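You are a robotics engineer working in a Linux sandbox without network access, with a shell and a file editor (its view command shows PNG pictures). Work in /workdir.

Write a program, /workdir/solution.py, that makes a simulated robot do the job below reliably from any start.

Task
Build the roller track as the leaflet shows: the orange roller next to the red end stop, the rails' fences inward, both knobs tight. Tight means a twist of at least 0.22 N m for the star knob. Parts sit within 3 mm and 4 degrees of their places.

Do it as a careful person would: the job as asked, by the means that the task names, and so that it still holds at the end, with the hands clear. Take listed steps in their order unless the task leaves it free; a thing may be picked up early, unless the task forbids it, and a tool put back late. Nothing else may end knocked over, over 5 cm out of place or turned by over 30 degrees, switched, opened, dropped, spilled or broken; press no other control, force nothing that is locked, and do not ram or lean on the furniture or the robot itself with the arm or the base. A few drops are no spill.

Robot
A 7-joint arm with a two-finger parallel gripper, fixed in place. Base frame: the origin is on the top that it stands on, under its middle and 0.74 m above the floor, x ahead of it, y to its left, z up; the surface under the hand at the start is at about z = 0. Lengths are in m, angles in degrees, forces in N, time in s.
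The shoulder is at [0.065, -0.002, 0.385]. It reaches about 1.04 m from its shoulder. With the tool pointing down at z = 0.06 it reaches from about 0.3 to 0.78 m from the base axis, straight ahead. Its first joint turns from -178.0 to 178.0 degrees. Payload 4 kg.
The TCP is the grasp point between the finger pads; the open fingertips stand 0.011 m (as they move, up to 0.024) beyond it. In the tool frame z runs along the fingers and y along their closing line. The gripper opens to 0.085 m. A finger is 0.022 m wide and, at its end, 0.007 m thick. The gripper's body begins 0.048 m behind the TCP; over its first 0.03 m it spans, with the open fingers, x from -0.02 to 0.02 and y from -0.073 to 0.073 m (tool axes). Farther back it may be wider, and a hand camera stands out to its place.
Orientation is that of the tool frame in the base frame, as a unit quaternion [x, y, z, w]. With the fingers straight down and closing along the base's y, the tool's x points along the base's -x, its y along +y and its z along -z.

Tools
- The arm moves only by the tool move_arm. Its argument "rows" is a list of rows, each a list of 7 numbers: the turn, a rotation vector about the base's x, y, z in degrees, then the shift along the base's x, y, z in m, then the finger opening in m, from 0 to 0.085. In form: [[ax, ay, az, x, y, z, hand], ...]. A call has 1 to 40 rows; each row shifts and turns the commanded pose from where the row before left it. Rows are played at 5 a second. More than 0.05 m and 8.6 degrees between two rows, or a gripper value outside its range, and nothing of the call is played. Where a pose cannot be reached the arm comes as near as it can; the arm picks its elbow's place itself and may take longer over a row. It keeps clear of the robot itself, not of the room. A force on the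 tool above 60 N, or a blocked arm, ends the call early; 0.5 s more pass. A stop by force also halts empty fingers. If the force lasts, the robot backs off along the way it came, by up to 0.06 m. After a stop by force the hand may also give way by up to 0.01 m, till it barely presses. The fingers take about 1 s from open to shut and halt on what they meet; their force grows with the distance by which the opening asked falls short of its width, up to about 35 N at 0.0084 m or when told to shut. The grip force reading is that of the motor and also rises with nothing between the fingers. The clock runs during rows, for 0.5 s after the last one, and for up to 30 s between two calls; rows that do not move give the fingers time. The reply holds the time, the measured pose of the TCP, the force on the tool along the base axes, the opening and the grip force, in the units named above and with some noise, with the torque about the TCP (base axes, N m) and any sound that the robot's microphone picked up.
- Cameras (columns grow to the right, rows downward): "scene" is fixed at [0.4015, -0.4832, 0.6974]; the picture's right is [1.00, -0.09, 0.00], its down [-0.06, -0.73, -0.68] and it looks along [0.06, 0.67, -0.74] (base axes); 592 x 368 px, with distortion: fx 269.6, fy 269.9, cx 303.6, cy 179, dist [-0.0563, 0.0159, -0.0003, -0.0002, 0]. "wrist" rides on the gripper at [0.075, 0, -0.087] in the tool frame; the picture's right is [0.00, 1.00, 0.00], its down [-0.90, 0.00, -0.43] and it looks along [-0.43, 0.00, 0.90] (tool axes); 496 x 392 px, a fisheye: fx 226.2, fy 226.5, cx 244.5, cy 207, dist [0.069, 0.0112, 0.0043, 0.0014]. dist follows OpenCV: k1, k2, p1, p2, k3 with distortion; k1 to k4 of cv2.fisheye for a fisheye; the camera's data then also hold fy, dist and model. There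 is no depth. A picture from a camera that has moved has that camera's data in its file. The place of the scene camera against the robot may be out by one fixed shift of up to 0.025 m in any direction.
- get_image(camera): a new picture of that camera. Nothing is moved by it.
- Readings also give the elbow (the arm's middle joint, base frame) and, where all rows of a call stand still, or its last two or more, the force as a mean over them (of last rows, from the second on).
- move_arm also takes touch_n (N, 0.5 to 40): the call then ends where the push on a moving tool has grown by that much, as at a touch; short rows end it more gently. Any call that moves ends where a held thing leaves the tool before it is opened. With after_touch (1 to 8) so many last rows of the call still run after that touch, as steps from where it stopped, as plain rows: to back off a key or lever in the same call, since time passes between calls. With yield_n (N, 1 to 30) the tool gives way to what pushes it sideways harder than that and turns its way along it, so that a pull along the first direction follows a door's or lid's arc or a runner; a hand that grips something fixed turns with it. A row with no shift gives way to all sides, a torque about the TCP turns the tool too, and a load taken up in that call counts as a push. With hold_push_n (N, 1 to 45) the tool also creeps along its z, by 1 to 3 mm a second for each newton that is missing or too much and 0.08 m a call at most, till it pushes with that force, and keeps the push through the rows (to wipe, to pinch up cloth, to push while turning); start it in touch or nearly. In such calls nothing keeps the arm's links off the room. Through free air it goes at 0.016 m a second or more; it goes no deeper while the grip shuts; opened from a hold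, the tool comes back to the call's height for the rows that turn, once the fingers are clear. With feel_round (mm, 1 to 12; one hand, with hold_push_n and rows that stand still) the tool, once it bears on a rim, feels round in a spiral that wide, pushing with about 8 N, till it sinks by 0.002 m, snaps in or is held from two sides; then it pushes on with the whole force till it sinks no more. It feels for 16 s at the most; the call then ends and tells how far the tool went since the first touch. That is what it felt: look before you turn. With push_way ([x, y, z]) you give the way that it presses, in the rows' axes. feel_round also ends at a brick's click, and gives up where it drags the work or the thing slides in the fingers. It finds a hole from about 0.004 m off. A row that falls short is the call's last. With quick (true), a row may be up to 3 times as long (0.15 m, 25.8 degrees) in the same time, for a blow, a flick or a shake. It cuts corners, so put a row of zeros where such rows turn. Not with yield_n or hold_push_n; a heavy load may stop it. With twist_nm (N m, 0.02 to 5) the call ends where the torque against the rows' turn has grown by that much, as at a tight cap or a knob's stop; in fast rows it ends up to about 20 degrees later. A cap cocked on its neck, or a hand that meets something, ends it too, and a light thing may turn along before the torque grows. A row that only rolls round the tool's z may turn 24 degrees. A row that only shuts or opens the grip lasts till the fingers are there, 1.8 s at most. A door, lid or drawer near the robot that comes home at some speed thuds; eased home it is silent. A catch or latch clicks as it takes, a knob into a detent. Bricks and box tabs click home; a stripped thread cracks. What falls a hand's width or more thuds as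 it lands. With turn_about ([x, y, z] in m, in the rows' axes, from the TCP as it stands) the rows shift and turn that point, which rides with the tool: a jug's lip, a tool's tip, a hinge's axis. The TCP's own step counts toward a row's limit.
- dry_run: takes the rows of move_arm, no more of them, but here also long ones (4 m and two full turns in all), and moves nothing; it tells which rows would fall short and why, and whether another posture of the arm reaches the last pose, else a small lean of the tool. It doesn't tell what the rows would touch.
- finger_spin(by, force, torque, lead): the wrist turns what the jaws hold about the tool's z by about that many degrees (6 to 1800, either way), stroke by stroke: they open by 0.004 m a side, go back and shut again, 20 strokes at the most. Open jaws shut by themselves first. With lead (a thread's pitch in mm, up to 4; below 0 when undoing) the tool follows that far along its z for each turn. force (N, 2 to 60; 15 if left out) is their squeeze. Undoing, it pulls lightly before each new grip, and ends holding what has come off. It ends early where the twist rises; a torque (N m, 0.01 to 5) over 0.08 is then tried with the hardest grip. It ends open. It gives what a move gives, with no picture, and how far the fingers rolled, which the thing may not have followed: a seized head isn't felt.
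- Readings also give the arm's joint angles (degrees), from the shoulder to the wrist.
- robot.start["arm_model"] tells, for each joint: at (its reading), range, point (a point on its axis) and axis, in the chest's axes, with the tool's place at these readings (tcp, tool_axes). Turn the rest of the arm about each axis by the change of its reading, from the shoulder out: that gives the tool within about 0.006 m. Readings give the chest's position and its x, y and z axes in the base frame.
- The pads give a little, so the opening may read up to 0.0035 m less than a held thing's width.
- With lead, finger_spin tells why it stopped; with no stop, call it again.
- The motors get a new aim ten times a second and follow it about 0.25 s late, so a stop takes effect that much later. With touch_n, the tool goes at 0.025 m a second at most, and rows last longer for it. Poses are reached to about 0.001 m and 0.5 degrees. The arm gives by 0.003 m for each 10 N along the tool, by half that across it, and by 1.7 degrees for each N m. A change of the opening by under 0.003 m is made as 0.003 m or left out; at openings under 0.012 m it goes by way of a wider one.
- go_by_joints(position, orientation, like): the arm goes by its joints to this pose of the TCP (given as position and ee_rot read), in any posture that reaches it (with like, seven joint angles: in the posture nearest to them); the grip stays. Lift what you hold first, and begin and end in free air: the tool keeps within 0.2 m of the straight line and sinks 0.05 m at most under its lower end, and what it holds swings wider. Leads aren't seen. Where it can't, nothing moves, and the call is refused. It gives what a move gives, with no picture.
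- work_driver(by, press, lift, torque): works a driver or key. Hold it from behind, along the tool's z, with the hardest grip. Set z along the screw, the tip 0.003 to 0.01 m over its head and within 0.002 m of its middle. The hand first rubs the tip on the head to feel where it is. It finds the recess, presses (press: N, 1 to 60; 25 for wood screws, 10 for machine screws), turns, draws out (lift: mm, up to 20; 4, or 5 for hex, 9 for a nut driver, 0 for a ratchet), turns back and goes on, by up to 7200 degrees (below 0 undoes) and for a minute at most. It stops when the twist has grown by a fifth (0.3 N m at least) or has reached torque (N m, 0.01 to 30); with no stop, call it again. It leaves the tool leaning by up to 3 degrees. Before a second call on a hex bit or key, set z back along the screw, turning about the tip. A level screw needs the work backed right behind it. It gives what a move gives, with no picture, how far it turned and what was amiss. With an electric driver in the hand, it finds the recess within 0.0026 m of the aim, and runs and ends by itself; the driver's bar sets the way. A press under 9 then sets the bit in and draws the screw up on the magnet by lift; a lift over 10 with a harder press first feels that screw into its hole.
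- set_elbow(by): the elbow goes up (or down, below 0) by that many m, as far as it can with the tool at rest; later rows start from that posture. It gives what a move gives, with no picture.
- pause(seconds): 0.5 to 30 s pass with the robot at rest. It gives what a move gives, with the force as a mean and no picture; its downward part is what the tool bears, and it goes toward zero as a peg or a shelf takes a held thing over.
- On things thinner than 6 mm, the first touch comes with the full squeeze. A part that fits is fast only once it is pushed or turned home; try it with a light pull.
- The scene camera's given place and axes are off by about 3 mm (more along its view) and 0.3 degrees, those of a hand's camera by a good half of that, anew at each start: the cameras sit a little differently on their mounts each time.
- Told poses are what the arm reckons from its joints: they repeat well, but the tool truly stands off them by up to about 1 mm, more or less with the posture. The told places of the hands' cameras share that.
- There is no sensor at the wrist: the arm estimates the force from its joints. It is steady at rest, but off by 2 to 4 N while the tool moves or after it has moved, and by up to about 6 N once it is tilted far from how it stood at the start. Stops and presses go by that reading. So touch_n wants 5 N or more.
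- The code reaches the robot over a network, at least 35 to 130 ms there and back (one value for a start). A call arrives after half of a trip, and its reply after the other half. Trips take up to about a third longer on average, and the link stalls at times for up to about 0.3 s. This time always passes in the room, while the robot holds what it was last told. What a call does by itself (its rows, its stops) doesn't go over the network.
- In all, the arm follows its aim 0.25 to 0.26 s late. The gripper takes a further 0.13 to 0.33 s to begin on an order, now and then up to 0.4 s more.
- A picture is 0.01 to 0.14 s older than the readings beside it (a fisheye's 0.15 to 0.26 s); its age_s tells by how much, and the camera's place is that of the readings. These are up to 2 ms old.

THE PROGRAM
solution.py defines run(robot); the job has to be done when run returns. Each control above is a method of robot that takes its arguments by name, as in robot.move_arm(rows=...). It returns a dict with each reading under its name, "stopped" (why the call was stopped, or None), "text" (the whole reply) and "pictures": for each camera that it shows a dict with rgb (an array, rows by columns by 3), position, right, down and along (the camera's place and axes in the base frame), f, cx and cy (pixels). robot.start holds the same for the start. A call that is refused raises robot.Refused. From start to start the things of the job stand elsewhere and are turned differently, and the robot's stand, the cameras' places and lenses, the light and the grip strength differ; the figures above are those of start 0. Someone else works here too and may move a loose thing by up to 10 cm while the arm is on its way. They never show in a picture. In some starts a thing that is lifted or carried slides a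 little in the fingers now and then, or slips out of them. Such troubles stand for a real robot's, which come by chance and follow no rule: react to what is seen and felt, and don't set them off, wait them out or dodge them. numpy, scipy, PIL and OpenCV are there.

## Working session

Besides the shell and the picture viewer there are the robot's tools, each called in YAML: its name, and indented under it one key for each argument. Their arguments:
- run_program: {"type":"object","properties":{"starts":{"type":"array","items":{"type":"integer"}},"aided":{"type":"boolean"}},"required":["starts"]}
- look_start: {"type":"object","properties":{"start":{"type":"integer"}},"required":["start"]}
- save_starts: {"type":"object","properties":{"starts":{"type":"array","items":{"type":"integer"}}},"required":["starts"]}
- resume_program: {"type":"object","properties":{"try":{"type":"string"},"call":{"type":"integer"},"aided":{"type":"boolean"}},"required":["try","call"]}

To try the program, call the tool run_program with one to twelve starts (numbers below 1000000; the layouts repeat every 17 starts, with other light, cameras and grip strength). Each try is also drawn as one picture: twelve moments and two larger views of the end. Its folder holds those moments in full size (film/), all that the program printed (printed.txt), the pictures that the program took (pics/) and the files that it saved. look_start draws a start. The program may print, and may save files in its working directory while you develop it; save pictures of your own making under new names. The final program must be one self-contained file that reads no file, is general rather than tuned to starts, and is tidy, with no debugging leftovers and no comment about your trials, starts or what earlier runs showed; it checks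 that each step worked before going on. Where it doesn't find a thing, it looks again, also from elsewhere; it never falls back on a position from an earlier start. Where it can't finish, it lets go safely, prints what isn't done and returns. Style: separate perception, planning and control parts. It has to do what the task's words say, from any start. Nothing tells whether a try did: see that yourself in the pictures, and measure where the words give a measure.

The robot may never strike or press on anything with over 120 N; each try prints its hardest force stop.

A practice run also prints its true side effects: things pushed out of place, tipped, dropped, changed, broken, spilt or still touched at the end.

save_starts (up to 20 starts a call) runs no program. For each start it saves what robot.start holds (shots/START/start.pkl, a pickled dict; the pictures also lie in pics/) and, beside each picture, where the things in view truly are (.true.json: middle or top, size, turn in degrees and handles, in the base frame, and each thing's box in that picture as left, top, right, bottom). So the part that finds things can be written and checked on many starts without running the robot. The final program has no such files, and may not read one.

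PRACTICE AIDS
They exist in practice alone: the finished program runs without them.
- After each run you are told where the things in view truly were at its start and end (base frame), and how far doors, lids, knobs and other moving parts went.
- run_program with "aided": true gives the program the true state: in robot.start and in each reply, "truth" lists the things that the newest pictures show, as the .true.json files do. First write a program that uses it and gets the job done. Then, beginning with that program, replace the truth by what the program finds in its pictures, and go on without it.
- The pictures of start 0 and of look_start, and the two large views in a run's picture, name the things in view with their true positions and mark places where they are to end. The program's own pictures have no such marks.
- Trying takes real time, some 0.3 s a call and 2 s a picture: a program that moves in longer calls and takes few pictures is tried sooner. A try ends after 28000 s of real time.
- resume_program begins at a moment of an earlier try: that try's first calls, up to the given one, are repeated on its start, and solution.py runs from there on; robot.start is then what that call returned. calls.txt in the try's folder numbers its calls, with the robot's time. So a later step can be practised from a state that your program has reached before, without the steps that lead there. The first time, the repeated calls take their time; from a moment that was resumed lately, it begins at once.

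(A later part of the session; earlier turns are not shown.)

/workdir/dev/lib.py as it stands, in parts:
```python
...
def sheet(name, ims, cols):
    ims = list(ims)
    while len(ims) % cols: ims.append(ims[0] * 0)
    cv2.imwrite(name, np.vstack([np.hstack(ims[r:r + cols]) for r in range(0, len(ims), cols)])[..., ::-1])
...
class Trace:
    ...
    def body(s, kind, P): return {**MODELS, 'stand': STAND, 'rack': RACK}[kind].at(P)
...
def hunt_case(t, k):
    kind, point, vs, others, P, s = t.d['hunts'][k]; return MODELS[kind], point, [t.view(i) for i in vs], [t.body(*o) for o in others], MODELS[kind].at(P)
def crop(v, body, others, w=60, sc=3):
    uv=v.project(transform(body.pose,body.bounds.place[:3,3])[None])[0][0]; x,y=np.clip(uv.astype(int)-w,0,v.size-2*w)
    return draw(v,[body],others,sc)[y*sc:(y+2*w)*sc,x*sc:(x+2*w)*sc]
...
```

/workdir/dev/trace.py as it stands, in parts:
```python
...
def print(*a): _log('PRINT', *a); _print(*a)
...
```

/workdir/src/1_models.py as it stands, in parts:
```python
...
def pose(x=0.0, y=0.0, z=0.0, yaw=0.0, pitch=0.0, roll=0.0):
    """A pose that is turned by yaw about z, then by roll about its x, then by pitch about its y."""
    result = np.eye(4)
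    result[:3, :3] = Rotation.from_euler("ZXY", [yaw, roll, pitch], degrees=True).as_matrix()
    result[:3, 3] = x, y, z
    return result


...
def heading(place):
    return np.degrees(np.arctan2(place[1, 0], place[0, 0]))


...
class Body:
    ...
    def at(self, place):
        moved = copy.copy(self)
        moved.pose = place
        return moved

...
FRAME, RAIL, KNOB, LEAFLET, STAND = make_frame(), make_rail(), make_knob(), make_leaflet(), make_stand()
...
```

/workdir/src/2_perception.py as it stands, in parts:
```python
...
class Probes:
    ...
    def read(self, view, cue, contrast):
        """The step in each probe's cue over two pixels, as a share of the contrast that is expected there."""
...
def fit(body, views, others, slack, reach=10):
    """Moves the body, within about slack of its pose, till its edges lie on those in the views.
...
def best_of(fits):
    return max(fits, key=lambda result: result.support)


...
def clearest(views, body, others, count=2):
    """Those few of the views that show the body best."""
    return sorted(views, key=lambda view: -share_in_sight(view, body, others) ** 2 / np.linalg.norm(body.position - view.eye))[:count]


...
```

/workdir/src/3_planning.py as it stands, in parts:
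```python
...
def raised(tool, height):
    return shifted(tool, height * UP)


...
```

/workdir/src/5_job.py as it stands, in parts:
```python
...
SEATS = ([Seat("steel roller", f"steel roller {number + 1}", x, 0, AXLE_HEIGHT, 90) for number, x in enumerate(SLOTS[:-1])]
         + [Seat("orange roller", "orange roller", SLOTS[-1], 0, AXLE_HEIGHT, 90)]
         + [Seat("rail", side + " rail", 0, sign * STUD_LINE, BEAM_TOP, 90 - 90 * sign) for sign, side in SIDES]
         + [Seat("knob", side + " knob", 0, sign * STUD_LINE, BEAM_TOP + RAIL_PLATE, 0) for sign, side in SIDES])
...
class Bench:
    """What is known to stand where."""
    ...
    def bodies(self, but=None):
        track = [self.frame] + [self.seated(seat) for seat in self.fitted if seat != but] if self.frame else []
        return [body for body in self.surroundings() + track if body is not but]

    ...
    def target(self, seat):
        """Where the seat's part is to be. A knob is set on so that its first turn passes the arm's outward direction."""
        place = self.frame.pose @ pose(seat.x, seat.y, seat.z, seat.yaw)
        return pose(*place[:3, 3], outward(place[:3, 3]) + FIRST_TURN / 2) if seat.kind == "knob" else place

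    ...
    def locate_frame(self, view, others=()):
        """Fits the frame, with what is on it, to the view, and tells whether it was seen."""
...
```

```bash
cd /workdir; sed -n 305,345p runs/024_start11/trace.txt | cut -c1-330; cat dev/lib.py
```

```text
#291 649.1 take.follow 2  [0.4257, -0.2259, 0.0706] y-6.0 p12.0 r0.1 F [0.2, -0.9, 1.3] T [0.23, 0.17, -0.03] g 0.0217 0.1 J [-20, 52, 13, 98, -8, 41, 30] miss [-0.3 -0.  -0.6  0.  -0.1  0.3]
#292 650.2 take.look.shoot.rest 0  [0.426, -0.2258, 0.0711] y-6.0 p11.8 r0.1 F [0.2, -0.8, 1.0] T [0.23, 0.2, -0.03] g 0.0217 0.1 J [-20, 52, 13, 98, -8, 41, 30]
    fit475 v80 best_of.settle rail s0.00 n168 moved [0. 0. 0. 0. 0. 0.] at [ 417.6 -203.6    0.2] -6.3
PRINT Setback: the rail is not where it was seen
#294 651.6 _bu.let_go 2  [0.426, -0.2264, 0.1418] y-5.9 p11.7 r0.1 F [-0.3, -1.7, 1.1] T [0.29, 0.15, -0.09] g 0.0217 0.0 J [-19, 44, 14, 97, -6, 49, 29] miss [-0.  -0.6  0.7  0.  -0.1  0.1]
#295 655.6 survey.travel.follow 17  [0.1582, -0.368, 0.32] y-75.1 p-15.0 r0.3 F [2.6, -0.2, 0.3] T [0.08, 0.55, -0.06] g 0.0853 0.2 J [-41, 6, 38, 120, -8, 39, 9] miss [-0.2 -0.6  0.2  0.1 -0.4 -0.1]
#296 656.7 survey.shoot.rest 0  [0.1586, -0.3679, 0.3199] y-75.1 p-14.9 r0.2 F [2.7, -0.2, 0.3] T [0.08, 0.55, -0.07] g 0.0853 0.0 J [-40, 6, 38, 120, -8, 39, 9]
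#298 660.1 survey.travel.follow 13  [0.3712, -0.2179, 0.3195] y-35.2 p-15.1 r-0.5 F [-1.5, -0.3, 1.1] T [0.13, -0.01, -0.05] g 0.0853 0.0 J [-17, 5, 19, 120, -2, 39, 3] miss [-0.3  0.2 -0.3 -0.5  0.2 -0.2]
#299 661.2 survey.shoot.rest 0  [0.371, -0.2181, 0.3195] y-35.2 p-15.0 r-0.4 F [-1.5, -0.3, 1.0] T [0.13, -0.01, -0.05] g 0.0853 0.1 J [-17, 5, 19, 120, -2, 39, 3]
#301 664.3 survey.travel.follow 12  [0.4393, 0.0329, 0.3197] y5.1 p-15.0 r0.1 F [-0.1, -1.9, 0.6] T [0.4, 0.24, 0.08] g 0.0853 0.0 J [4, 6, 0, 119, 0, 39, 0] miss [ 0.4 -0.3 -0.1  0.2  0.   0.1]
#302 665.4 survey.shoot.rest 0  [0.4394, 0.0327, 0.3197] y5.0 p-15.0 r0.2 F [-0.2, -1.9, 0.6] T [0.4, 0.23, 0.08] g 0.0853 0.0 J [4, 6, 0, 119, 0, 39, 0]
#304 668.7 survey.travel.follow 13  [0.3289, 0.2693, 0.3202] y44.8 p-14.8 r0.1 F [2.0, -0.8, 2.3] T [0.19, 0.54, 0.04] g 0.0853 0.1 J [27, 7, -18, 119, 4, 39, -4] miss [-0.   0.4  0.4 -0.   0.2 -0.2]
#305 669.8 survey.shoot.rest 0  [0.3291, 0.269, 0.3203] y44.7 p-14.9 r0.1 F [2.0, -0.9, 2.3] T [0.2, 0.54, 0.04] g 0.0853 0.0 J [27, 7, -18, 119, 4, 39, -4]
#307 673.2 survey.travel.follow 13  [0.093, 0.3783, 0.32] y85.1 p-15.1 r-0.0 F [0.4, -2.3, 2.3] T [0.46, 0.26, 0.03] g 0.0853 0.1 J [51, 8, -37, 118, 9, 39, -9] miss [-0.1 -0.6  0.2  0.2  0.   0.1]
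#308 674.3 survey.shoot.rest 0  [0.0934, 0.3783, 0.3201] y85.1 p-15.1 r-0.0 F [0.5, -2.3, 2.3] T [0.46, 0.26, 0.03] g 0.0853 0.0 J [51, 8, -37, 118, 9, 39, -9]
    stock 25.1s [('leaflet', 0.54, 0.106, -0.0, -5), ('rack', 0.332, 0.314, 0.018, 180), ('rack', 0.332, 0.314, 0.018, 180), ('rack', 0.332, 0.37, 0.019, 0), ('rack', 0.332, 0.37, 0.018, 0), ('rack', 0.332, 0.539, 0.018, 0), ('rack', 0.333, 0.426, 0.018, 0), ('rack', 0.332, 0.483, 0.018, 0), ('rail', 0.375, -0.253, 0.0, -5), ('r
#310 712.5 approach.travel.follow 36  [0.3978, -0.2752, 0.1337] y-5.1 p12.2 r0.0 F [0.7, -1.0, 1.9] T [0.17, 0.17, -0.09] g 0.0223 0.1 J [-29, 44, 9, 97, 0, 48, 31] miss [ 0.2  0.2 -0.5  0.1  0.2 -0.3]
#311 713.7 approach.look.shoot.rest 0  [0.3977, -0.2753, 0.1344] y-5.1 p12.1 r-0.1 F [0.8, -1.0, 1.5] T [0.16, 0.2, -0.08] g 0.0223 0.0 J [-29, 44, 9, 97, 0, 48, 31]
    fit544 v86 best_of.settle rail s0.92 n415 moved [-1.14  0.75  0.3   0.02 -0.03 -0.09] at [ 374.  -251.7    0.3] -4.9
#313 715.1 take.follow 2  [0.383, -0.2732, 0.0707] y-4.6 p12.1 r-0.1 F [0.1, -2.4, 1.6] T [0.41, 0.28, -0.1] g 0.0223 0.1 J [-30, 51, 8, 100, 0, 38, 32] miss [ 0.3  0.6 -0.3 -0.2  0.1  0.3]
#314 716.2 take.look.shoot.rest 0  [0.3829, -0.2731, 0.0707] y-4.6 p12.1 r-0.1 F [0.6, -2.5, 0.9] T [0.42, 0.31, -0.07] g 0.0223 0.2 J [-30, 51, 8, 100, 0, 38, 32]
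    fit545 v87 best_of.settle rail s0.82 n168 moved [-0.73  0.01 -0.14  0.01 -0.05  0.01] at [ 373.3 -251.6    0.2] -4.9
    fit546 v87 refit.settle rail s0.84 n168 moved [-0.02  0.01 -0.13  0.01 -0.06 -0.  ] at [ 373.3 -251.6    0. ] -4.9
#316 718.7 take.feel_to 1 ['touch_n'] [0.3751, -0.2729, 0.0367] y-5.1 p11.7 r0.1 F [1.0, -2.7, 1.8] T [0.43, 0.27, -0.06] g 0.0223 0.0 J [-31, 54, 8, 101, -1, 33, 32] miss [ 0.1 -0.   0.  -0.  -0.2 -0.2]
#317 720.1 take.set_opening 1  [0.375, -0.2729, 0.0366] y-5.0 p11.7 r0.1 F [0.8, -2.7, 1.9] T [0.42, 0.19, -0.04] g 0.0028 25.7 J [-31, 54, 8, 101, -1, 33, 32] miss [ 0.  -0.  -0.1 -0.  -0.2 -0.1]
#318 721.3 take.follow 3  [0.3901, -0.273, 0.082] y-5.1 p11.6 r0.1 F [-0.8, -0.8, 0.6] T [-0.01, -0.12, -0.22] g 0.0028 25.6 J [-30, 49, 8, 99, 0, 40, 31] miss [ 0.1 -0.1  0.4 -0.  -0.1 -0.1]
#319 723.4 aim.travel.follow 21  [0.4135, -0.1422, 0.1617] y20.9 p11.9 r-0.0 F [1.1, -1.4, 0.8] T [0.24, 0.23, -0.15] g 0.0 22.2 J [-14, 36, 3, 108, 7, 44, 31] heard: thud stopped in row 7: the held thing left the tool
PRINT Setback: the rail slipped out of the fingers
#320 724.6 let_go.set_opening 1  [0.4134, -0.1423, 0.1618] y20.7 p11.8 r0.1 F [1.1, -1.5, 1.1] T [0.23, 0.24, -0.13] g 0.0139 0.1 J [-14, 36, 3, 108, 7, 44, 31] miss [-0.1 -0.1  0.1  0.1 -0.1 -0.1]
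#321 725.4 _bu.let_go 1  [0.4131, -0.1417, 0.2003] y20.7 p11.6 r0.1 F [0.9, -1.8, 1.5] T [0.38, 0.31, -0.06] g 0.0139 0.1 J [-14, 32, 2, 107, 7, 50, 32] miss [-0.3  0.6  0.3  0.1 -0.1 -0. ]
#322 731.1 survey.travel.follow 25  [-0.006, -0.3744, 0.3201] y-100.1 p-15.2 r0.0 F [1.1, -1.7, 0.5] T [0.39, 0.37, 0.02] g 0.0853 0.2 J [-61, 6, 43, 121, -8, 39, 9] miss [ 0.1 -0.   0.  -0.2  0.  -0.1]
#323 732.2 survey.shoot.rest 0  [-0.0057, -0.3745, 0.3199] y-100.1 p-15.2 r0.0 F [1.0, -1.8, 0.6] T [0.4, 0.36, 0.01] g 0.0853 0.1 J [-61, 6, 43, 121, -8, 39, 9]
#325 735.3 survey.travel.follow 12  [0.2503, -0.329, 0.32] y-59.7 p-14.6 r0.2 F [1.3, -1.1, 1.9] T [0.16, 0.44, -0.06] g 0.0853 0.1 J [-37, 6, 25, 120, -5, 39, 6] miss [ 0.3  0.2 -0.1  0.4  0.   0.3]
#326 736.4 survey.shoot.rest 0  [0.2499, -0.3292, 0.3201] y-59.8 p-14.5 r0.3 F [1.4, -1.1, 1.8] T [0.16, 0.45, -0.06] g 0.0853 0.0 J [-38, 6, 25, 120, -5, 39, 6]
#328 739.8 survey.travel.follow 13  [0.4168, -0.13, 0.3196] y-20.3 p-15.1 r-0.1 F [-0.6, -0.7, 0.3] T [0.23, 0.14, -0.08] g 0.0853 0.1 J [-14, 5, 6, 120, 0, 38, 0] miss [-0.4  0.1 -0.5 -0.2 -0.1 -0.3]
#329 741.0 survey.shoot.rest 0  [0.4167, -0.1304, 0.3197] y-20.5 p-15.2 r-0.1 F [-0.8, -0.7, 0.3] T [0.24, 0.12, -0.09] g 0.0853 0.1 J [-14, 5, 6, 120, -1, 38, 1]
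#331 744.1 survey.travel.follow 12  [0.417, 0.1301, 0.3208] y20.4 p-15.1 r-0.0 F [0.6, -1.7, 2.4] T [0.37, 0.32, 0.11] g 0.0853 0.1 J [8, 6, -12, 119, 2, 39, -1] miss [-0.2  0.1  0.7 -0.  -0.1  0.4]
#332 745.2 survey.shoot.rest 0  [0.4171, 0.1298, 0.3207] y20.5 p-15.0 r0.1 F [0.8, -1.9, 2.4] T [0.39, 0.34, 0.12] g 0.0853 0.0 J [7, 6, -12, 119, 2, 39, -1]
#334 748.5 survey.travel.follow 13  [0.2504, 0.3284, 0.32] y59.7 p-15.0 r-0.1 F [2.1, -3.1, 1.6] T [0.44, 0.54, -0.01] g 0.0853 0.0 J [32, 8, -30, 118, 7, 39, -7] miss [ 0.3 -0.8 -0.1 -0.  -0.2 -0.3]
#335 749.6 survey.shoot.rest 0  [0.2507, 0.3283, 0.3201] y59.6 p-15.0 r-0.1 F [2.1, -3.0, 1.6] T [0.43, 0.54, -0.02] g 0.0853 0.1 J [32, 8, -30, 118, 7, 39, -7]
    stock 21.6s [('leaflet', 0.541, 0.102, -0.0, -4), ('rack', 0.332, 0.314, 0.018, 180), ('rack', 0.332, 0.314, 0.018, 180), ('rack', 0.332, 0.37, 0.019, 0), ('rack', 0.332, 0.37, 0.018, 0), ('rack', 0.332, 0.539, 0.018, 0), ('rack', 0.333, 0.426, 0.018, 0), ('rack', 0.332, 0.483, 0.018, 0), ('rail', 0.404, -0.183, 0.0, 8), ('k
import glob, pickle, json, sys, time
for _f in sorted(glob.glob('/workdir/src/[1-9]*.py')): exec(compile(open(_f).read(), _f, 'exec'))
np.set_printoptions(precision=2, suppress=True, linewidth=200)
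def tool_of(r):
    T = np.eye(4); T[:3,:3] = Rotation.from_quat(r['ee_rot']).as_matrix(); T[:3,3] = r['position']; return T
M0 = np.eye(4); M0[:3,3] = .07506, 0, -.08727; M0[:3,:3] = Rotation.from_euler('ZYX', [90, 0, -25.48], degrees=True).as_matrix()
def mkview(l, r, err=np.zeros(3)):
    v = View(r['pictures']['wrist'], l['grip_width'], Mount(M0, np.asarray(err))); v.rgb = r['pictures']['wrist']['rgb']; return v
def oldlog(run, err=np.zeros(3)):
    return {n: mkview(l, r, err) for n, l, r in pickle.load(open(run + '/log.pkl', 'rb')) if 'wrist' in r['pictures']}
def shot(i, err=np.zeros(3)):
    d = pickle.load(open(f'/workdir/shots/{i}/start.pkl', 'rb')); return mkview(d, d, err)
def draw(view, bodies, others=(), sc=2, hand=False, im=None):
    if im is None: im = cv2.resize(view.rgb, None, fx=sc, fy=sc, interpolation=cv2.INTER_CUBIC)
    for b in bodies:
        p = Probes(view, b, [o for o in list(bodies) + list(others) if o is not b], 2.0)
        if not len(p.pixels): continue
        m, f = p.peaks()
        for uv, mm, ff in zip(p.pixels, m, f):
            c = (0, 255, 0) if ff and abs(mm) < 0.8 else (255, 0, 255) if ff else (255, 0, 0)
            cv2.circle(im, tuple(np.rint(((uv + .5) * sc - .5) * 16).astype(int).tolist()), 14, c, -1, cv2.LINE_AA, 4)
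    if hand:
        X, Y = np.meshgrid(np.arange(496.), np.arange(392.)); d, m = cast([view.hand], view.eye, view.rays(np.stack([X, Y], -1).reshape(-1, 2)))
        mk = cv2.resize(np.isfinite(d).reshape(392, 496).astype(np.uint8), None, fx=sc, fy=sc, interpolation=cv2.INTER_NEAREST)
        im[cv2.morphologyEx(mk, cv2.MORPH_GRADIENT, np.ones((2, 2))) > 0] = (0, 255, 255)
    return im
def sheet(name, ims, cols):
    ims = list(ims)
    while len(ims) % cols: ims.append(ims[0] * 0)
    cv2.imwrite(name, np.vstack([np.hstack(ims[r:r + cols]) for r in range(0, len(ims), cols)])[..., ::-1])
def mm(o): return np.r_[o[:3] * 1000, o[3:]]
def refine_dims(make, dims, items, free, sigma=0.002, rounds=3, bias=True):
    """items: list of (view, pose, others, slack, extra) ; jointly fits dims and per-item poses"""
    dims = dict(dims); items = [list(i) for i in items]; cur = [i[1] for i in items]
    for _ in range(rounds):
        n = len(free); N = n + 6 * len(items); A = np.zeros((N, N)); b = np.zeros(N)
        for k, (v, T0, others, slack, extra) in enumerate(items):
            body = make(*extra, dims).at(cur[k]); p = Probes(v, body, others, 2.5)
            if len(p.index) < 5: continue
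            m, f = p.peaks(); J = np.zeros((len(m), N)); J[:, n + 6 * k:n + 6 * k + 6] = p.levers
            for j, key in enumerate(free):
                d2 = dict(dims); d2[key] += 1e-6; loc = make(*extra, d2).at(cur[k]).edges(v.eye)[0]
                if len(loc) != len(body.edges(v.eye)[0]): continue
                J[:, j] = ((v.project(transform(cur[k], loc[p.index]))[0] - p.pixels) * p.across).sum(1) / 1e-6
            w = f / (1 + (m / 0.7) ** 2); A += (J.T * w) @ J; b += (J.T * w) @ m
            s = slice(n + 6 * k, n + 6 * k + 6); A[s, s] += np.diag(np.array(slack, float) ** -2); b[s] -= offset(T0, cur[k]) / np.array(slack, float) ** 2
        A[:n, :n] += np.eye(n) / sigma ** 2; A += np.eye(N) * 1e-6
        x = np.linalg.solve(A, b)
        for j, key in enumerate(free): dims[key] += x[j]
        cur = [nudged(c, x[n + 6 * k:n + 6 * k + 6]) for k, c in enumerate(cur)]
    sd = np.sqrt(np.diag(np.linalg.inv(A)))[:n]
    print(' '.join(f'{k}={dims[k]*1000:.2f}({s*1000:.2f})' for k, s in zip(free, sd)))
    return dims, cur
def truth(i):
    T={}
    for j in range(i%17,57,17):
        for f in glob.glob(f'/workdir/shots/{j}/pics/*.true.json'):
            for t in json.load(open(f))['things']:
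                k={'track frame':'frame','guide rail':'rail','star knob':'knob','brake roller':'orange roller'}.get(t['name'],t['name'])
                c=np.array(t['centre'][:2]); y=t['yaw']
                if k=='leaflet': y+=90; c=c-0.092*np.array([np.cos(np.radians(y)),np.sin(np.radians(y))])
                if 'roller' in k: y+=90
                if not any(np.hypot(*(c-o[:2]))<.01 for o in T.get(k,[])): T.setdefault(k,[]).append(np.r_[c,y])
    return T
def surveylog(run):
    L=pickle.load(open(run+'/log.pkl','rb')); m=calibrate([(r['pictures']['wrist'],tool_of(l)) for n,l,r in L]); V=[]
    for n,l,r in L: v=View(r['pictures']['wrist'],l['grip_width'],m); v.rgb=r['pictures']['wrist']['rgb']; V.append(v)
    return V,m
class Trace:
    def __init__(s, run):
        s.d = pickle.load(open(sorted(glob.glob(f'/workdir/runs/{run}*/trace.pkl'),key=len)[0], 'rb')); s.fits = s.d['fits']; s.cache = {}
    def view(s, n):
        if n not in s.cache:
            p, o, m, _ = s.d['views'][n]; v = View(p, o, Mount(*m)); v.rgb = p['rgb']; s.cache[n] = v
        return s.cache[n]
    def body(s, kind, P): return {**MODELS, 'stand': STAND, 'rack': RACK}[kind].at(P)
    def case(s, k):
        n, kind, guess, res, others, slack, reach, sup, who = s.fits[k]
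        return s.view(n), s.body(kind, guess), s.body(kind, res), [s.body(*o) for o in others], slack, reach
    def pic(s, k, sc=2, body=None):
        v, g, r, o, _, _ = s.case(k); im = draw(v, [body or r], o, sc)
        cv2.putText(im, f'fit{k} {s.fits[k][1]} {s.fits[k][7]:.2f}', (5, 22), 0, .7, (255, 255, 255), 2); return im
def oldframepic(t,k,sc=2):
    v,g,r,o,_,_=t.case(k); rails=[pose(0,s*STUD_LINE,BEAM_TOP,90-90*s) for s in (-1,1)]
    return t.pic(k,sc,joined(FRAME,RAIL,rails).at(r.pose))
def full_track(nrail=2, nroll=5, knobs=0):
    S=SEATS[:nroll]+SEATS[5:5+nrail]+SEATS[7:7+knobs]
    return make_track([MODELS[s.kind].at(pose(s.x,s.y,s.z,s.yaw)) for s in S])
def picviews(run, after=8):
    """groups of survey views of a run, from its pics folder"""
    groups=[[]]
    for k,f in enumerate(sorted(glob.glob(f'/workdir/runs/{run}/pics/*_wrist.png'))):
        j=json.load(open(f[:-3]+'json'))
        if j['position'][2]>.38 and k>0: j['rgb']=cv2.imread(f)[...,::-1].copy(); groups[-1].append(j)
        elif groups[-1]: groups.append([])
    m=calibrate([(p,camera_pose(p)@inverse(M0)) for p in groups[0][:5]]); out=[]
    for g in groups:
        V=[View(p,WIDE_OPEN,m) for p in g]
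        for v,p in zip(V,g): v.rgb=p['rgb']
        if V: out.append(V)
    return out
def bench_with(n):
    b=Bench()
    for s in SEATS[:n]: b.fitted[s]=pose(s.x,s.y,s.z,s.yaw)
    return b
def hunt_case(t, k):
    kind, point, vs, others, P, s = t.d['hunts'][k]; return MODELS[kind], point, [t.view(i) for i in vs], [t.body(*o) for o in others], MODELS[kind].at(P)
def crop(v, body, others, w=60, sc=3):
    uv=v.project(transform(body.pose,body.bounds.place[:3,3])[None])[0][0]; x,y=np.clip(uv.astype(int)-w,0,v.size-2*w)
    return draw(v,[body],others,sc)[y*sc:(y+2*w)*sc,x*sc:(x+2*w)*sc]
def desc(b): return '%s tilt %.0f z %s x %s' % ((transform(b.pose, b.bounds.place[:3, 3]) * 1000).round(), tilt(b.pose), b.pose[:3, 2].round(2), b.pose[:3, 0].round(2))
```

```bash
cd /workdir; sed -n 345,380p runs/024_start11/trace.txt | cut -c1-250; sed -n 345p runs/024_start11/trace.txt | cut -c300-900; sed -n 390p runs/024_start11/trace.txt | cut -c300-900; cat dev/p1.py
```

```text
    stock 21.6s [('leaflet', 0.541, 0.102, -0.0, -4), ('rack', 0.332, 0.314, 0.018, 180), ('rack', 0.332, 0.314, 0.018, 180), ('rack', 0.332, 0.37, 0.019, 0), ('rack', 0.332, 0.37, 0.018, 0), ('rack', 0.332, 0.539, 0.018, 0), ('rack', 0.333, 0.426, 0
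#337 781.0 examine.travel.follow 29  [0.29, -0.1528, 0.1689] y62.4 p0.4 r-0.4 F [0.4, -1.2, 2.6] T [0.22, 0.28, -0.04] g 0.0853 0.0 J [-30, 22, 4, 136, -4, 20, 100] miss [-0.2  0.2  0.3 -0.1  0.6 -0.2]
#338 782.1 hunt.examine.look.shoot.rest 0  [0.2904, -0.1528, 0.1687] y62.4 p0.3 r-0.6 F [0.6, -0.9, 2.8] T [0.17, 0.32, -0.02] g 0.0853 0.1 J [-30, 22, 4, 136, -4, 19, 100]
#340 786.8 examine.travel.follow 20  [0.2481, -0.1742, 0.1531] y-27.4 p0.1 r24.9 F [0.6, -2.3, 2.4] T [0.37, 0.29, 0.05] g 0.0853 0.0 J [-56, 33, 12, 131, -40, 41, 78] miss [-0.1 -0.3 -0.6  0.   0.2  0.1]
#341 787.9 hunt.examine.look.shoot.rest 0  [0.2483, -0.1741, 0.1536] y-27.2 p-0.0 r25.0 F [0.6, -2.2, 2.3] T [0.37, 0.3, 0.03] g 0.0853 0.1 J [-56, 33, 12, 131, -40, 41, 78]
#343 791.1 examine.travel.follow 12  [0.3432, -0.1462, 0.1659] y-27.3 p24.7 r-0.1 F [0.8, -1.7, 3.5] T [0.25, -0.03, -0.14] g 0.0853 0.0 J [-9, 42, 26, 106, -16, 61, 18] miss [ 0.7  0.1  0.2 -0.3 -0.2  0.1]
#344 792.2 hunt.examine.look.shoot.rest 0  [0.3431, -0.1464, 0.1657] y-27.4 p24.7 r0.0 F [0.8, -1.7, 3.6] T [0.25, -0.03, -0.14] g 0.0853 0.2 J [-9, 42, 26, 106, -16, 61, 18]
#346 795.3 examine.travel.follow 12  [0.3108, -0.0536, 0.1538] y-27.2 p0.3 r-25.1 F [0.6, -2.2, -0.2] T [0.28, 0.28, -0.09] g 0.0853 0.1 J [41, 39, 42, 131, -7, 31, -24] miss [-0.1  0.1  0.2 -0.1  0.3  0. ]
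#347 796.5 hunt.examine.look.shoot.rest 0  [0.3105, -0.0538, 0.1534] y-27.2 p0.4 r-25.0 F [0.6, -2.1, -0.2] T [0.24, 0.28, -0.12] g 0.0853 0.1 J [41, 39, 42, 131, -7, 31, -24]
    HUNT3 rail [ 306. -128.    9.] 4 views 21s s0.77 n1292 [ 305. -131.    8.] tilt 2 z [0.   0.03 1.  ] x [-1.   -0.01  0.  ] OK
#349 825.8 approach.travel.follow 14  [0.4065, -0.2039, 0.1348] y8.0 p0.1 r0.2 F [0.7, -0.3, 0.4] T [0.24, 0.27, 0.02] g 0.0223 0.1 J [-27, 37, 4, 114, -5, 28, 43] miss [-0.  -0.2  0.4  0.3  0.1 -0.2]
#350 826.9 approach.look.shoot.rest 0  [0.4067, -0.2038, 0.1351] y8.0 p0.1 r0.1 F [0.7, -0.3, 0.5] T [0.27, 0.25, 0.03] g 0.0223 0.0 J [-27, 36, 4, 114, -5, 28, 43]
    fit603 v97 best_of.settle rail s0.88 n202 moved [-1.73 -0.52 -0.03  0.04 -0.03 -0.11] at [ 401.9 -183.8   -0. ] 8.1
#352 828.3 take.follow 2  [0.4046, -0.2049, 0.0691] y8.5 p-0.2 r-0.1 F [0.5, -2.7, 0.5] T [0.51, 0.25, 0.01] g 0.0223 0.1 J [-29, 45, 2, 116, -5, 17, 45] miss [-0.2  0.  -0.6 -0.2 -0.2  0.3]
#353 829.4 take.look.shoot.rest 0  [0.4048, -0.2049, 0.0695] y8.5 p-0.3 r-0.1 F [0.9, -2.6, 0.7] T [0.51, 0.31, 0.01] g 0.0223 0.0 J [-29, 45, 2, 116, -5, 17, 45]
    fit604 v98 best_of.settle rail s0.92 n177 moved [-0.63 -0.07  0.12  0.04 -0.04  0.05] at [ 401.3 -184.     0.1] 8.2
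#355 831.7 take.feel_to 1 ['touch_n'] [0.4049, -0.2054, 0.0342] y8.0 p-0.0 r0.3 F [0.3, -0.6, 1.3] T [0.19, 0.17, -0.01] g 0.0223 0.0 J [-30, 51, 1, 115, -6, 14, 45] miss [ 0.6 -0.3 -0.8  0.3  0.1 -0.1]
#356 833.1 take.set_opening 1  [0.4047, -0.2052, 0.0347] y8.0 p-0.1 r0.3 F [0.7, -1.0, 1.6] T [0.32, 0.08, -0.01] g 0.0028 25.3 J [-30, 51, 1, 115, -6, 14, 45] miss [ 0.4 -0.1 -0.3  0.3  0.  -0.1]
#357 834.3 take.follow 3  [0.4058, -0.2052, 0.0798] y8.0 p-0.1 r0.3 F [2.0, -1.8, -0.3] T [0.43, 0.57, 0.02] g 0.0028 25.2 J [-29, 44, 2, 115, -5, 20, 44] miss [1.1 0.  0.1 0.  0.  0. ]
#358 840.2 aim.travel.follow 25  [0.3685, 0.1009, 0.1305] y-90.1 p-0.2 r0.0 F [-0.5, -2.6, 1.1] T [0.46, 0.22, -0.08] g 0.0028 25.9 J [39, 34, 29, 130, -42, 24, -65] miss [-0.2 -0.6 -0.1 -0.1 -0.  -0. ]
#359 841.3 put.aim.look.shoot.rest 0  [0.3684, 0.1008, 0.1306] y-90.1 p-0.2 r0.0 F [-0.4, -2.4, 0.8] T [0.44, 0.24, -0.09] g 0.0028 25.4 J [39, 34, 29, 130, -42, 24, -65]
    fit605 v99 fit_held.fit_held rail s0.90 n97 moved [-0.21 -0.    0.23  0.08 -0.12 -0.17] at [389.  101.4  96.4] -90.3
    fit606 v99 fit_held.fit_held rail s0.90 n97 moved [-0.42  0.01  0.11 -0.06 -0.59 -0.27] at [389.  101.6  96.2] -90.4
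    fit607 v99 aim.locate_frame frame s0.93 n395 moved [ 2.74 -0.04 -0.68  0.16 -0.09 -0.31] at [333.   99.2  -0.7] -90.4
#361 843.5 put.lay_rail.follow 3  [0.4148, 0.0975, 0.1116] y-90.6 p0.5 r0.2 F [-0.4, -0.7, 1.4] T [0.11, 0.12, -0.02] g 0.0028 25.6 J [34, 40, 27, 122, -43, 26, -63] miss [ 0.4 -0.3  0.   0.4 -0.2 -0.5]
#362 844.3 put.lay_rail.follow 1  [0.4135, 0.0986, 0.1005] y-90.1 p-0.2 r-0.1 F [0.5, -2.3, 1.6] T [0.41, 0.32, 0.07] g 0.0028 25.6 J [34, 41, 26, 122, -43, 25, -63] miss [-0.9  0.8 -0.1 -0.3  0.1  0.1]
#363 846.4 put.lay_rail.feel_to 1 ['touch_n'] [0.4152, 0.0977, 0.0808] y-90.1 p0.0 r0.2 F [1.2, -2.7, 1.6] T [0.49, 0.37, 0.01] g 0.0028 25.3 J [31, 44, 22, 122, -46, 21, -60] stopped in row 1: touch miss [ 0.8 -0.1  2.2 -0.  -0.2  0.1]
#364 847.6 release.set_opening 1  [0.4144, 0.0976, 0.0811] y-90.1 p0.2 r-0.0 F [-1.5, -2.7, 2.6] T [0.47, 0.33, 0.08] g 0.0136 0.1 J [31, 44, 22, 122, -46, 21, -60] miss [-0.8 -0.1  0.3  0.2  0.2  0. ]
#365 848.6 release.follow 1  [0.4143, 0.0966, 0.1214] y-90.2 p0.5 r-0.3 F [-0.4, -1.6, -0.4] T [0.38, 0.11, -0.08] g 0.0139 0.0 J [35, 39, 29, 122, -41, 28, -64] miss [-0.1 -0.9  0.3  0.3  0.3 -0.1]
#366 849.9 _cs.check_seated.follow 1  [0.4137, 0.0972, 0.1363] y-90.2 p0.4 r-0.2 F [0.2, 0.1, 1.6] T [0.09, 0.27, -0.05] g 0.0853 0.3 J [37, 37, 31, 122, -38, 31, -66] miss [-0.7  0.7 -0.1 -0.1 -0.1 -0. ]
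#367 851.0 _cs.check_seated.look.shoot.rest 0  [0.4137, 0.0971, 0.1361] y-90.0 p0.4 r-0.2 F [0.1, 0.0, 1.6] T [0.1, 0.25, -0.04] g 0.0853 0.1 J [37, 37, 31, 122, -38, 31, -66]
    fit608 v100 inspect.locate_frame frame s0.93 n300 moved [-0.44  0.54 -0.8   0.07  0.05 -0.18] at [333.5  99.6  -0.8] -90.6
    fit609 v100 check_seated.inspect rail s0.82 n211 moved [-1.24  0.34 -0.02  0.63 -0.51 -0.12] at [436.2  99.6  46.6] -90.4
PRINT Setback: the hand can't get at the rail
#369 853.4 _bu.let_go 2  [0.4142, 0.0979, 0.1999] y-90.0 p0.6 r-0.1 F [-0.5, -1.3, 0.9] T [0.21, 0.14, -0.01] g 0.0853 0.0 J [43, 29, 39, 119, -29, 41, -74] miss [ 0.5  0.8  0.   0.2 -0.2 -0. ]
#370 861.2 survey.travel.follow 36  [0.1591, 0.3669, 0.3197] y74.9 p-15.0 r-0.3 F [1.2, -1.8, 1.5] T [0.35, 0.35, 0.04] g 0.0853 0.0 J [81, 6, 7, 119, 0, 39, 1] miss [ 0.9 -0.6 -0.3 -0.  -0.2 -0.2]
l', 0.404, -0.183, 0.0, 8), ('knob', 0.205, -0.231, 0.0, -3), ('knob', 0.308, -0.357, 0.0, 19), ('frame', 0.333, 0.102, 0.0, -90), ('steel roller', 0.333, 0.222, 0.038, 0), ('steel roller', 0.333, 0.166, 0.038, 0), ('steel roller', 0.333, 0.11, 0.038, 0), ('steel roller', 0.333, 0.054, 0.038, 0), ('orange roller', 0.333, -0.002, 0.038, 0)] lacks {'rail': 1}
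l', 0.307, -0.137, 0.0, -180), ('knob', 0.206, -0.231, 0.0, -3), ('knob', 0.309, -0.357, 0.0, 18), ('frame', 0.334, 0.103, 0.0, -90), ('steel roller', 0.334, 0.223, 0.038, 0), ('steel roller', 0.334, 0.167, 0.038, 0), ('steel roller', 0.334, 0.111, 0.038, 0), ('steel roller', 0.334, 0.055, 0.038, 0), ('orange roller', 0.334, -0.001, 0.038, 0), ('rail', 0.436, 0.102, 0.046, -90)] lacks {}
exec(open('dev/lib.py').read())
def bench_of(i):
    T=truth(i); b=Bench(); x,y,a=T['frame'][0]; b.frame=FRAME.at(pose(x,y,0,a)); x,y,a=T['leaflet'][0]; b.leaflet=LEAFLET.at(pose(x,y,0,a))
    for k in HANDLING:
        for x,y,a in T[k]:
            b.loose.append(MODELS[k].at(pose(x,y,.019 if 'roller' in k else 0,a)@(pose(y=.00375) if k=='rail' else np.eye(4))))
    return b
def P(t): p=posture_of(t); return '(r%.2f s%d p%d r%d)'%(p[1],p[3],round(p[4]),round(p[5]))
if __name__=='__main__':
  for i in map(int,sys.argv[1:]) if len(sys.argv)>1 else range(17):
    b=bench_of(i); t0=time.time(); here=tool_in([-85,.3,.32,0,-15,0]); out=[]
    for s in SEATS:
        k=s.kind; tr=plan_next(b.parts(k),{q:b.target(q) for q in b.free_seats(k)},b.bodies())
        if tr is None: out.append(k+' NONE'); break
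        take=tr.part.pose@tr.grasp; put=b.target(tr.seat)@tr.put; H=HANDLING[k]
        r1=plan_route(here,backed(take,APPROACH),posture_of(here)[3],H.ready,None,b.bodies()); b.loose.remove(tr.part)
        lo=b.target(tr.seat)@pose(*H.lookout)@tr.put
        r2=plan_route(raised(take,LIFT),lo,posture_of(take)[3],tr.hold.width,tr.part.at(inverse(tr.grasp)),b.bodies())
        o=f'{k[:2]} {P(take)}{P(put)} z'+('%.2f'%r1[0][2,3] if r1 else 'NOROUTE')+'/'+('%.2f'%r2[0][2,3] if r2 else 'NOROUTE')
        if k=='rail': o+=' x%.2f'%tr.grasp[0,3]
        b.fitted[tr.seat]=inverse(b.frame.pose)@b.target(tr.seat); here=backed(put,.07)
        if k=='knob':
            st=plan_strokes(b.target(tr.seat)[:3,3],b.bodies(but=tr.seat)); o+=' st p%d %d'%(st.pitch,st.start-st.end) if st else ' NOSTROKE'
        if k!='steel roller' or s==SEATS[3] or 'NO' in o: out.append(o)
    print(i,'%.0fs'%(time.time()-t0),' | '.join(out),flush=True)
```

```bash
cd /workdir; for s in 4 6 15 14 5 12 0; do echo == $s; grep -n "HUNT.* knob\|PRINT" runs/024_start$s/trace.txt | sed -n '/stroke/,$p' | cut -c1-190; done; cat dev/drop.py
```

```text
== 4
473:PRINT FAULT stroke 19
474:PRINT Setback: the fingers did not shut on the knob
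493:PRINT Setback: the knob is not where it was seen
514:    HUNT2 knob [433. 299.  82.] 4 views 39s s0.41 n441 [433. 300.  94.] tilt 177 z [-0.01  0.05 -1.  ] x [-0.15  0.99  0.05] no
523:    HUNT3 knob [-69. 394.  94.] 4 views 18s s0.08 n401 [-185.  350.  125.] tilt 91 z [ 0.97  0.25 -0.01] x [-0.01 -0.02 -1.  ] no
530:    HUNT4 knob [-121.  367.   13.] 3 views 13s s0.08 n309 [-160.  364.   58.] tilt 86 z [-0.93 -0.37  0.07] x [-0.04 -0.08 -1.  ] no
549:    HUNT5 knob [-114.  221.   12.] 2 views 10s s0.07 n207 [-160.  154.   18.] tilt 87 z [0.93 0.35 0.06] x [-0.13  0.49 -0.86] no
554:    HUNT6 knob [-78. 264.  70.] 2 views 10s s0.08 n206 [-131.  296.   43.] tilt 53 z [0.77 0.21 0.6 ] x [ 0.58  0.15 -0.8 ] no
563:    HUNT7 knob [-98. 433.  76.] 4 views 18s s0.03 n390 [-182.  371.   86.] tilt 42 z [0.38 0.55 0.75] x [ 0.39  0.63 -0.67] no
570:    HUNT8 knob [-116.  423.   62.] 3 views 13s s0.11 n303 [-134.  420.   50.] tilt 75 z [ 0.97 -0.    0.25] x [ 0.25 -0.01 -0.97] no
587:    HUNT9 knob [-73. 271.  81.] 2 views 10s s0.29 n235 [-125.  278.   46.] tilt 82 z [ 0.99 -0.01  0.13] x [ 0.13 -0.01 -0.99] no
596:    HUNT10 knob [-100.  432.   88.] 4 views 18s s0.15 n422 [-180.  363.   97.] tilt 59 z [0.86 0.   0.51] x [ 0.46  0.44 -0.77] no
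603:    HUNT11 knob [-124.  417.   43.] 3 views 14s s0.02 n324 [-160.  415.   51.] tilt 85 z [-0.99  0.14  0.08] x [-0.08  0.01 -1.  ] no
606:PRINT Setback: no knob was found
623:PRINT Setback: the knob is not where it was seen
644:    HUNT12 knob [437. 298.  87.] 4 views 35s s0.44 n402 [437. 299.  72.] tilt 26 z [-0.39  0.2   0.9 ] x [-0.85  0.3  -0.44] no
651:    HUNT13 knob [-130.  392.   15.] 3 views 14s s0.13 n345 [-171.  395.   41.] tilt 91 z [ 1.   -0.03 -0.03] x [-0.02  0.08 -1.  ] no
662:    HUNT14 knob [-157.  313.   69.] 3 views 13s s0.10 n335 [-204.  315.   65.] tilt 92 z [ 1.    0.07 -0.03] x [-0.06  0.49 -0.87] no
682:    HUNT15 knob [268. 185.  28.] 4 views 34s s0.51 n39 [256. 180.  18.] tilt 134 z [ 0.64 -0.32 -0.7 ] x [-0.42  0.61 -0.67] no
690:    HUNT16 knob [-171.  285.   71.] 3 views 14s s0.13 n354 [-229.  326.   40.] tilt 91 z [ 1.   -0.04 -0.01] x [ 0.01  0.5  -0.87] no
717:PRINT Setback: the fingers did not shut on the knob
742:PRINT Setback: the fingers did not shut on the knob
764:    HUNT17 knob [434. 303.  92.] 4 views 35s s0.44 n404 [438. 299.  73.] tilt 27 z [-0.41  0.19  0.89] x [-0.84  0.31 -0.45] no
777:    HUNT18 knob [-97. 326.  85.] 3 views 14s s0.07 n310 [-147.  342.   35.] tilt 88 z [-0.99 -0.1   0.04] x [-0.04 -0.02 -1.  ] no
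798:    HUNT19 knob [-113.  323.   83.] 3 views 14s s0.06 n320 [-159.  312.   69.] tilt 38 z [-0.37 -0.49  0.79] x [-0.19 -0.79 -0.58] no
810:    HUNT20 knob [-134.  487.   22.] 3 views 14s s0.13 n325 [-134.  468.   37.] tilt 140 z [-0.62 -0.15 -0.77] x [ 0.76 -0.35 -0.55] no
833:PRINT Setback: the fingers did not shut on the knob
837:PRINT Not done: left knob not fitted
== 6
372:PRINT FAULT stroke 10
373:PRINT Setback: the fingers did not shut on the knob
390:PRINT Setback: the knob is not where it was seen
409:    HUNT2 knob [221. -97.  93.] 3 views 26s s0.81 n307 [ 221. -100.   70.] tilt 5 z [0.04 0.06 1.  ] x [-0.88 -0.47  0.07] OK
577:PRINT Setback: the knob does not get tight
597:    HUNT3 knob [221. -97.  88.] 3 views 26s s0.76 n319 [ 223. -101.   68.] tilt 7 z [-0.04  0.12  0.99] x [-0.15 -0.98  0.11] OK
618:PRINT Setback: the frame is not where it was seen
640:    HUNT4 knob [ 209. -100.   88.] 3 views 25s s0.74 n286 [ 211. -102.   68.] tilt 5 z [-0.07  0.05  1.  ] x [ 0.69 -0.72  0.08] OK
754:PRINT The roller track is built.
== 15
331:PRINT FAULT stroke 1
332:PRINT Setback: the fingers did not shut on the knob
352:    HUNT2 knob [231. -86.  96.] 3 views 23s s0.53 n331 [233. -89. 100.] tilt 171 z [-0.15  0.06 -0.99] x [-0.54  0.83  0.14] no
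361:    HUNT3 knob [ 251. -288.   24.] 4 views 35s s0.26 n149 [ 211. -250.   23.] tilt 85 z [ 0.59 -0.8   0.08] x [ 0.45  0.25 -0.86] no
370:    HUNT4 knob [ 184. -236.   40.] 4 views 36s s0.43 n67 [ 194. -223.   21.] tilt 138 z [-0.64  0.18 -0.75] x [ 0.39 -0.77 -0.51] no
377:    HUNT5 knob [ 60. 236.  15.] 3 views 15s s0.10 n319 [-14. 211.  12.] tilt 85 z [ 0.8  -0.59  0.08] x [ 0.07 -0.04 -1.  ] no
397:    HUNT6 knob [ 240. -290.   28.] 4 views 34s s0.28 n221 [ 219. -269.   22.] tilt 85 z [0.69 0.72 0.08] x [-0.08  0.19 -0.98] no
406:    HUNT7 knob [391. -56.  31.] 4 views 35s s0.23 n149 [349. -27.  18.] tilt 140 z [-0.23 -0.6  -0.77] x [ 0.34  0.69 -0.64] no
426:    HUNT8 knob [ 246. -289.   28.] 4 views 36s s0.37 n146 [ 218. -245.   10.] tilt 94 z [-0.7  -0.71 -0.07] x [ 0.07  0.04 -1.  ] no
433:    HUNT9 knob [ 175. -219.   28.] 3 views 28s s0.32 n131 [ 181. -215.   29.] tilt 140 z [ 0.61 -0.17 -0.77] x [-0.71  0.31 -0.63] no
447:PRINT Setback: the arm was held up on its way
470:    HUNT10 knob [230. -89. 100.] 3 views 26s s0.84 n286 [231. -88.  74.] tilt 1 z [ 0.01 -0.02  1.  ] x [-1.   -0.05  0.01] OK
680:PRINT Setback: the knob does not get tight
700:    HUNT11 knob [232. -89.  92.] 3 views 25s s0.86 n295 [232. -88.  67.] tilt 0 z [-0.01 -0.    1.  ] x [ 0.84 -0.55  0.  ] OK
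799:PRINT The roller track is built.
== 14
362:PRINT FAULT stroke 7
363:PRINT Setback: the fingers did not shut on the knob
403:PRINT Setback: the knob does not sit in the fingers as it should
427:    HUNT2 knob [225. 301.  86.] 4 views 33s s0.71 n385 [226. 300.  69.] tilt 3 z [0.02 0.04 1.  ] x [ 0.88  0.47 -0.04] OK
630:PRINT The roller track is built.
== 5
359:PRINT FAULT stroke 8
360:PRINT Setback: the fingers did not shut on the knob
381:    HUNT2 knob [176.  98.  93.] 3 views 25s s0.63 n292 [177. 101.  72.] tilt 0 z [-0.01  0.    1.  ] x [0.76 0.65 0.01] OK
568:PRINT The roller track is built.
== 12
376:PRINT FAULT stroke 6
377:PRINT Setback: the fingers did not shut on the knob
397:    HUNT3 knob [176. 149.  94.] 3 views 27s s0.82 n307 [177. 151.  73.] tilt 1 z [0.   0.01 1.  ] x [ 0.64  0.77 -0.01] OK
570:PRINT The roller track is built.
== 0
474:PRINT FAULT stroke 12
475:PRINT Setback: the fingers did not shut on the knob
497:    HUNT4 knob [439. 193.  93.] 4 views 40s s0.63 n391 [435. 199.  75.] tilt 2 z [0.03 0.02 1.  ] x [-0.85  0.53  0.01] OK
641:PRINT The roller track is built.


# ---- development only: injected drops ----
_D = {'rng': None, 'drops': Counter(), 'last': False}
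_DROP_MAX, _DROP_LATE, _TIGHTEN, _ROLLERS, _TIME = {'rail': 2, 'knob': 2}, 0.0, False, False, 1500
_DROP_P = {}
_travel = Arm.travel
def _tr(self, goal, obstacles):
    if _D['rng'] is None: _D['rng'] = np.random.default_rng(int(self.robot.start['pictures']['wrist']['rgb'].sum()))
    if not (self.load and _D['drops'][self.load.kind] < _DROP_MAX.get(self.load.kind, 0) and traceback.extract_stack()[-2].name == 'aim' and self.tool[2, 3] < 0.2
            and np.linalg.norm(self.tool[:2, 3] - goal[:2, 3]) > 0.08 and _D['rng'].random() < _DROP_P.get(self.load.kind, 1)):
        return _travel(self, goal, obstacles)
    path = plan_route(self.tool, goal, self.state["joint angles"][6], max(self.opening, self.asked), self.load, obstacles)
    if path is None: return _travel(self, goal, obstacles)
    rows = []
    for step in map(leg, [self.aim] + path[:-1], path):
        count = int(max(np.linalg.norm(step[:3]) / self.ROW_TURN, np.linalg.norm(step[3:]) / self.ROW_SHIFT)) + 1
        rows += [(step / count).tolist() + [0.0] for _ in range(count)]
    k = int(_D['rng'].integers(int(_DROP_LATE * len(rows)), len(rows))); rows = rows[:k + 4]; w = self.gripped + 0.012
    for r in rows[k:]: r[6] = w
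    rows += [[0.0] * 6 + [w]] * 3
    _D['drops'][self.load.kind] += 1; print('DROP', self.load.kind, k, 'of', len(path))
    for first in range(0, len(rows), 40): self.state = self.call('move_arm', rows=rows[first:first + 40])
    self.aim = self.tool; self.play([self.aim])
Arm.travel = _tr
_tighten = Job.tighten
def _tg(self, seat):
    if _TIGHTEN: _tighten(self, seat)
    else: self.bench.tight.add(seat)
Job.tighten = _tg
_advance = Job.advance
def _ad(self):
    if self.arm.state['time'] > _TIME or _D.get('misses', 0) >= 1: self.TRIES = 0; return
    try: _advance(self)
    except Setback as s:
        if 'was found' in str(s) or "get at" in str(s): _D['misses'] = _D.get('misses', 0) + 1
        raise
Job.advance = _ad
_build = Job.build
def _bu(self):
    if not _ROLLERS: del SEATS[:5]
    _build(self)
Job.build = _bu
_take_stock = Bench.take_stock
def _tk(self, views):
    _take_stock(self, views)
Bench.take_stock = _tk
```

```bash
cd /workdir; cat > dev/k1.py <<'EOF'
exec(open('dev/lib.py').read())
ims=[]
for run,ks in (('024_start4',(2,12,17)),('024_start6',(2,3,4)),('024_start15',(2,10,11)),('024_start14',(2,)),('024_start5',(2,)),('024_start12',(3,)),('024_start0',(4,))):
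    t=Trace(run)
    for k in ks:
        model,point,views,others,res=hunt_case(t,k)
        b=Bench(); b.frame=[o for o in others if o.kind=='frame'][0]
        for s in SEATS[:7]: b.fitted[s]=pose(s.x,s.y,s.z,s.yaw)
        b.leaflet=[o for o in others if o.kind=='leaflet'][0]
        seat=min(SEATS[7:],key=lambda s:np.linalg.norm(b.target(s)[:2,3]-point[:2]))
        p0=b.target(seat)[:3,3]
        g=KNOB.at(raised(b.target(seat),.004))
        ok=[b.locate_frame(v,[g]) for v in clearest(views,b.frame,[])[:1]]
        p1=b.target(seat)[:3,3]
        f=best_of([fit(KNOB.at(b.target(seat)@pose(z=.004,yaw=y)),views,b.bodies(),[.003,.003,.004,.1,.1,8]) for y in (0,20,40)])
        other=[s for s in SEATS[7:] if s!=seat][0]
        f2=best_of([fit(KNOB.at(b.target(other)@pose(z=.004,yaw=y)),views,b.bodies(),[.003,.003,.004,.1,.1,8]) for y in (0,20,40)])
        print(run,k,len(views),ok,(p0*1000).round(1),(p1*1000).round(1),'s%.2f n%d'%(f.support,f.seen),(f.body.position*1000).round(1),round(heading(f.body.pose)%60), 'other s%.2f n%d'%(f2.support,f2.seen))
        if k==2 and run in('024_start4','024_start15','024_start5'): ims+= [crop(v,f.body,b.bodies(),50,3) for v in views]+[0*crop(views[0],f.body,[],50,3)]*(4-len(views))
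sheet('m1.png',ims,4)
EOF
python3 dev/k1.py
```

```text
024_start4 2 4 [np.True_] [430.5 301.3  49.7] [431.7 300.2  48.8] s0.68 n402 [432.6 300.5  49.4] 38 other s0.97 n148
024_start4 12 4 [np.True_] [432.2 301.4  50.7] [431.6 300.4  49.1] s0.71 n389 [432.5 300.8  49.5] 38 other s0.96 n153
024_start4 17 4 [np.True_] [430.2 301.3  49. ] [431.6 300.4  49. ] s0.72 n407 [432.4 300.6  49.6] 38 other s0.96 n172
024_start6 2 3 [np.True_] [224.2 -99.2  50.1] [222.8 -99.2  49.5] s0.81 n293 [221.8 -99.1  51.5] 28 other s0.21 n68
024_start6 3 3 [np.True_] [224.6 -98.8  50.6] [222.7 -99.2  49.7] s0.77 n305 [222.  -99.   48.7] 21 other s0.21 n62
024_start6 4 3 [np.True_] [ 212.4 -100.6   49. ] [ 211.2 -100.3   48.6] s0.73 n294 [ 210.4 -101.2   49. ] 14 other s0.12 n195
024_start15 2 3 [np.True_] [232.6 -90.6  50.7] [232.9 -89.   48.1] s0.86 n287 [231.3 -88.6  55.5] 3 other s0.00 n0
024_start15 10 3 [np.True_] [232.  -89.7  50.2] [232.8 -89.2  48.4] s0.86 n286 [231.2 -88.6  55.6] 3 other s0.00 n0
024_start15 11 3 [np.True_] [232.2 -89.7  49.9] [232.9 -88.6  48. ] s0.89 n303 [231.5 -88.2  48.2] 27 other s0.00 n0
024_start14 2 4 [np.True_] [227.9 301.6  49. ] [227.8 301.5  47.8] s0.70 n380 [226.8 301.   51. ] 28 other s0.10 n380
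024_start5 2 3 [np.True_] [178.7 102.3  49. ] [177.1 101.1  49.9] s0.58 n293 [177.2 100.6  53.5] 42 other s0.21 n207
024_start12 3 3 [np.True_] [178.2 152.3  49. ] [177.3 150.7  47.9] s0.85 n307 [176.8 151.1  54.3] 51 other s0.15 n289
024_start0 4 4 [np.True_] [434.3 199.6  51. ] [435.6 199.1  50.3] s0.63 n401 [434.8 199.4  56.1] 29 other s0.84 n293
```

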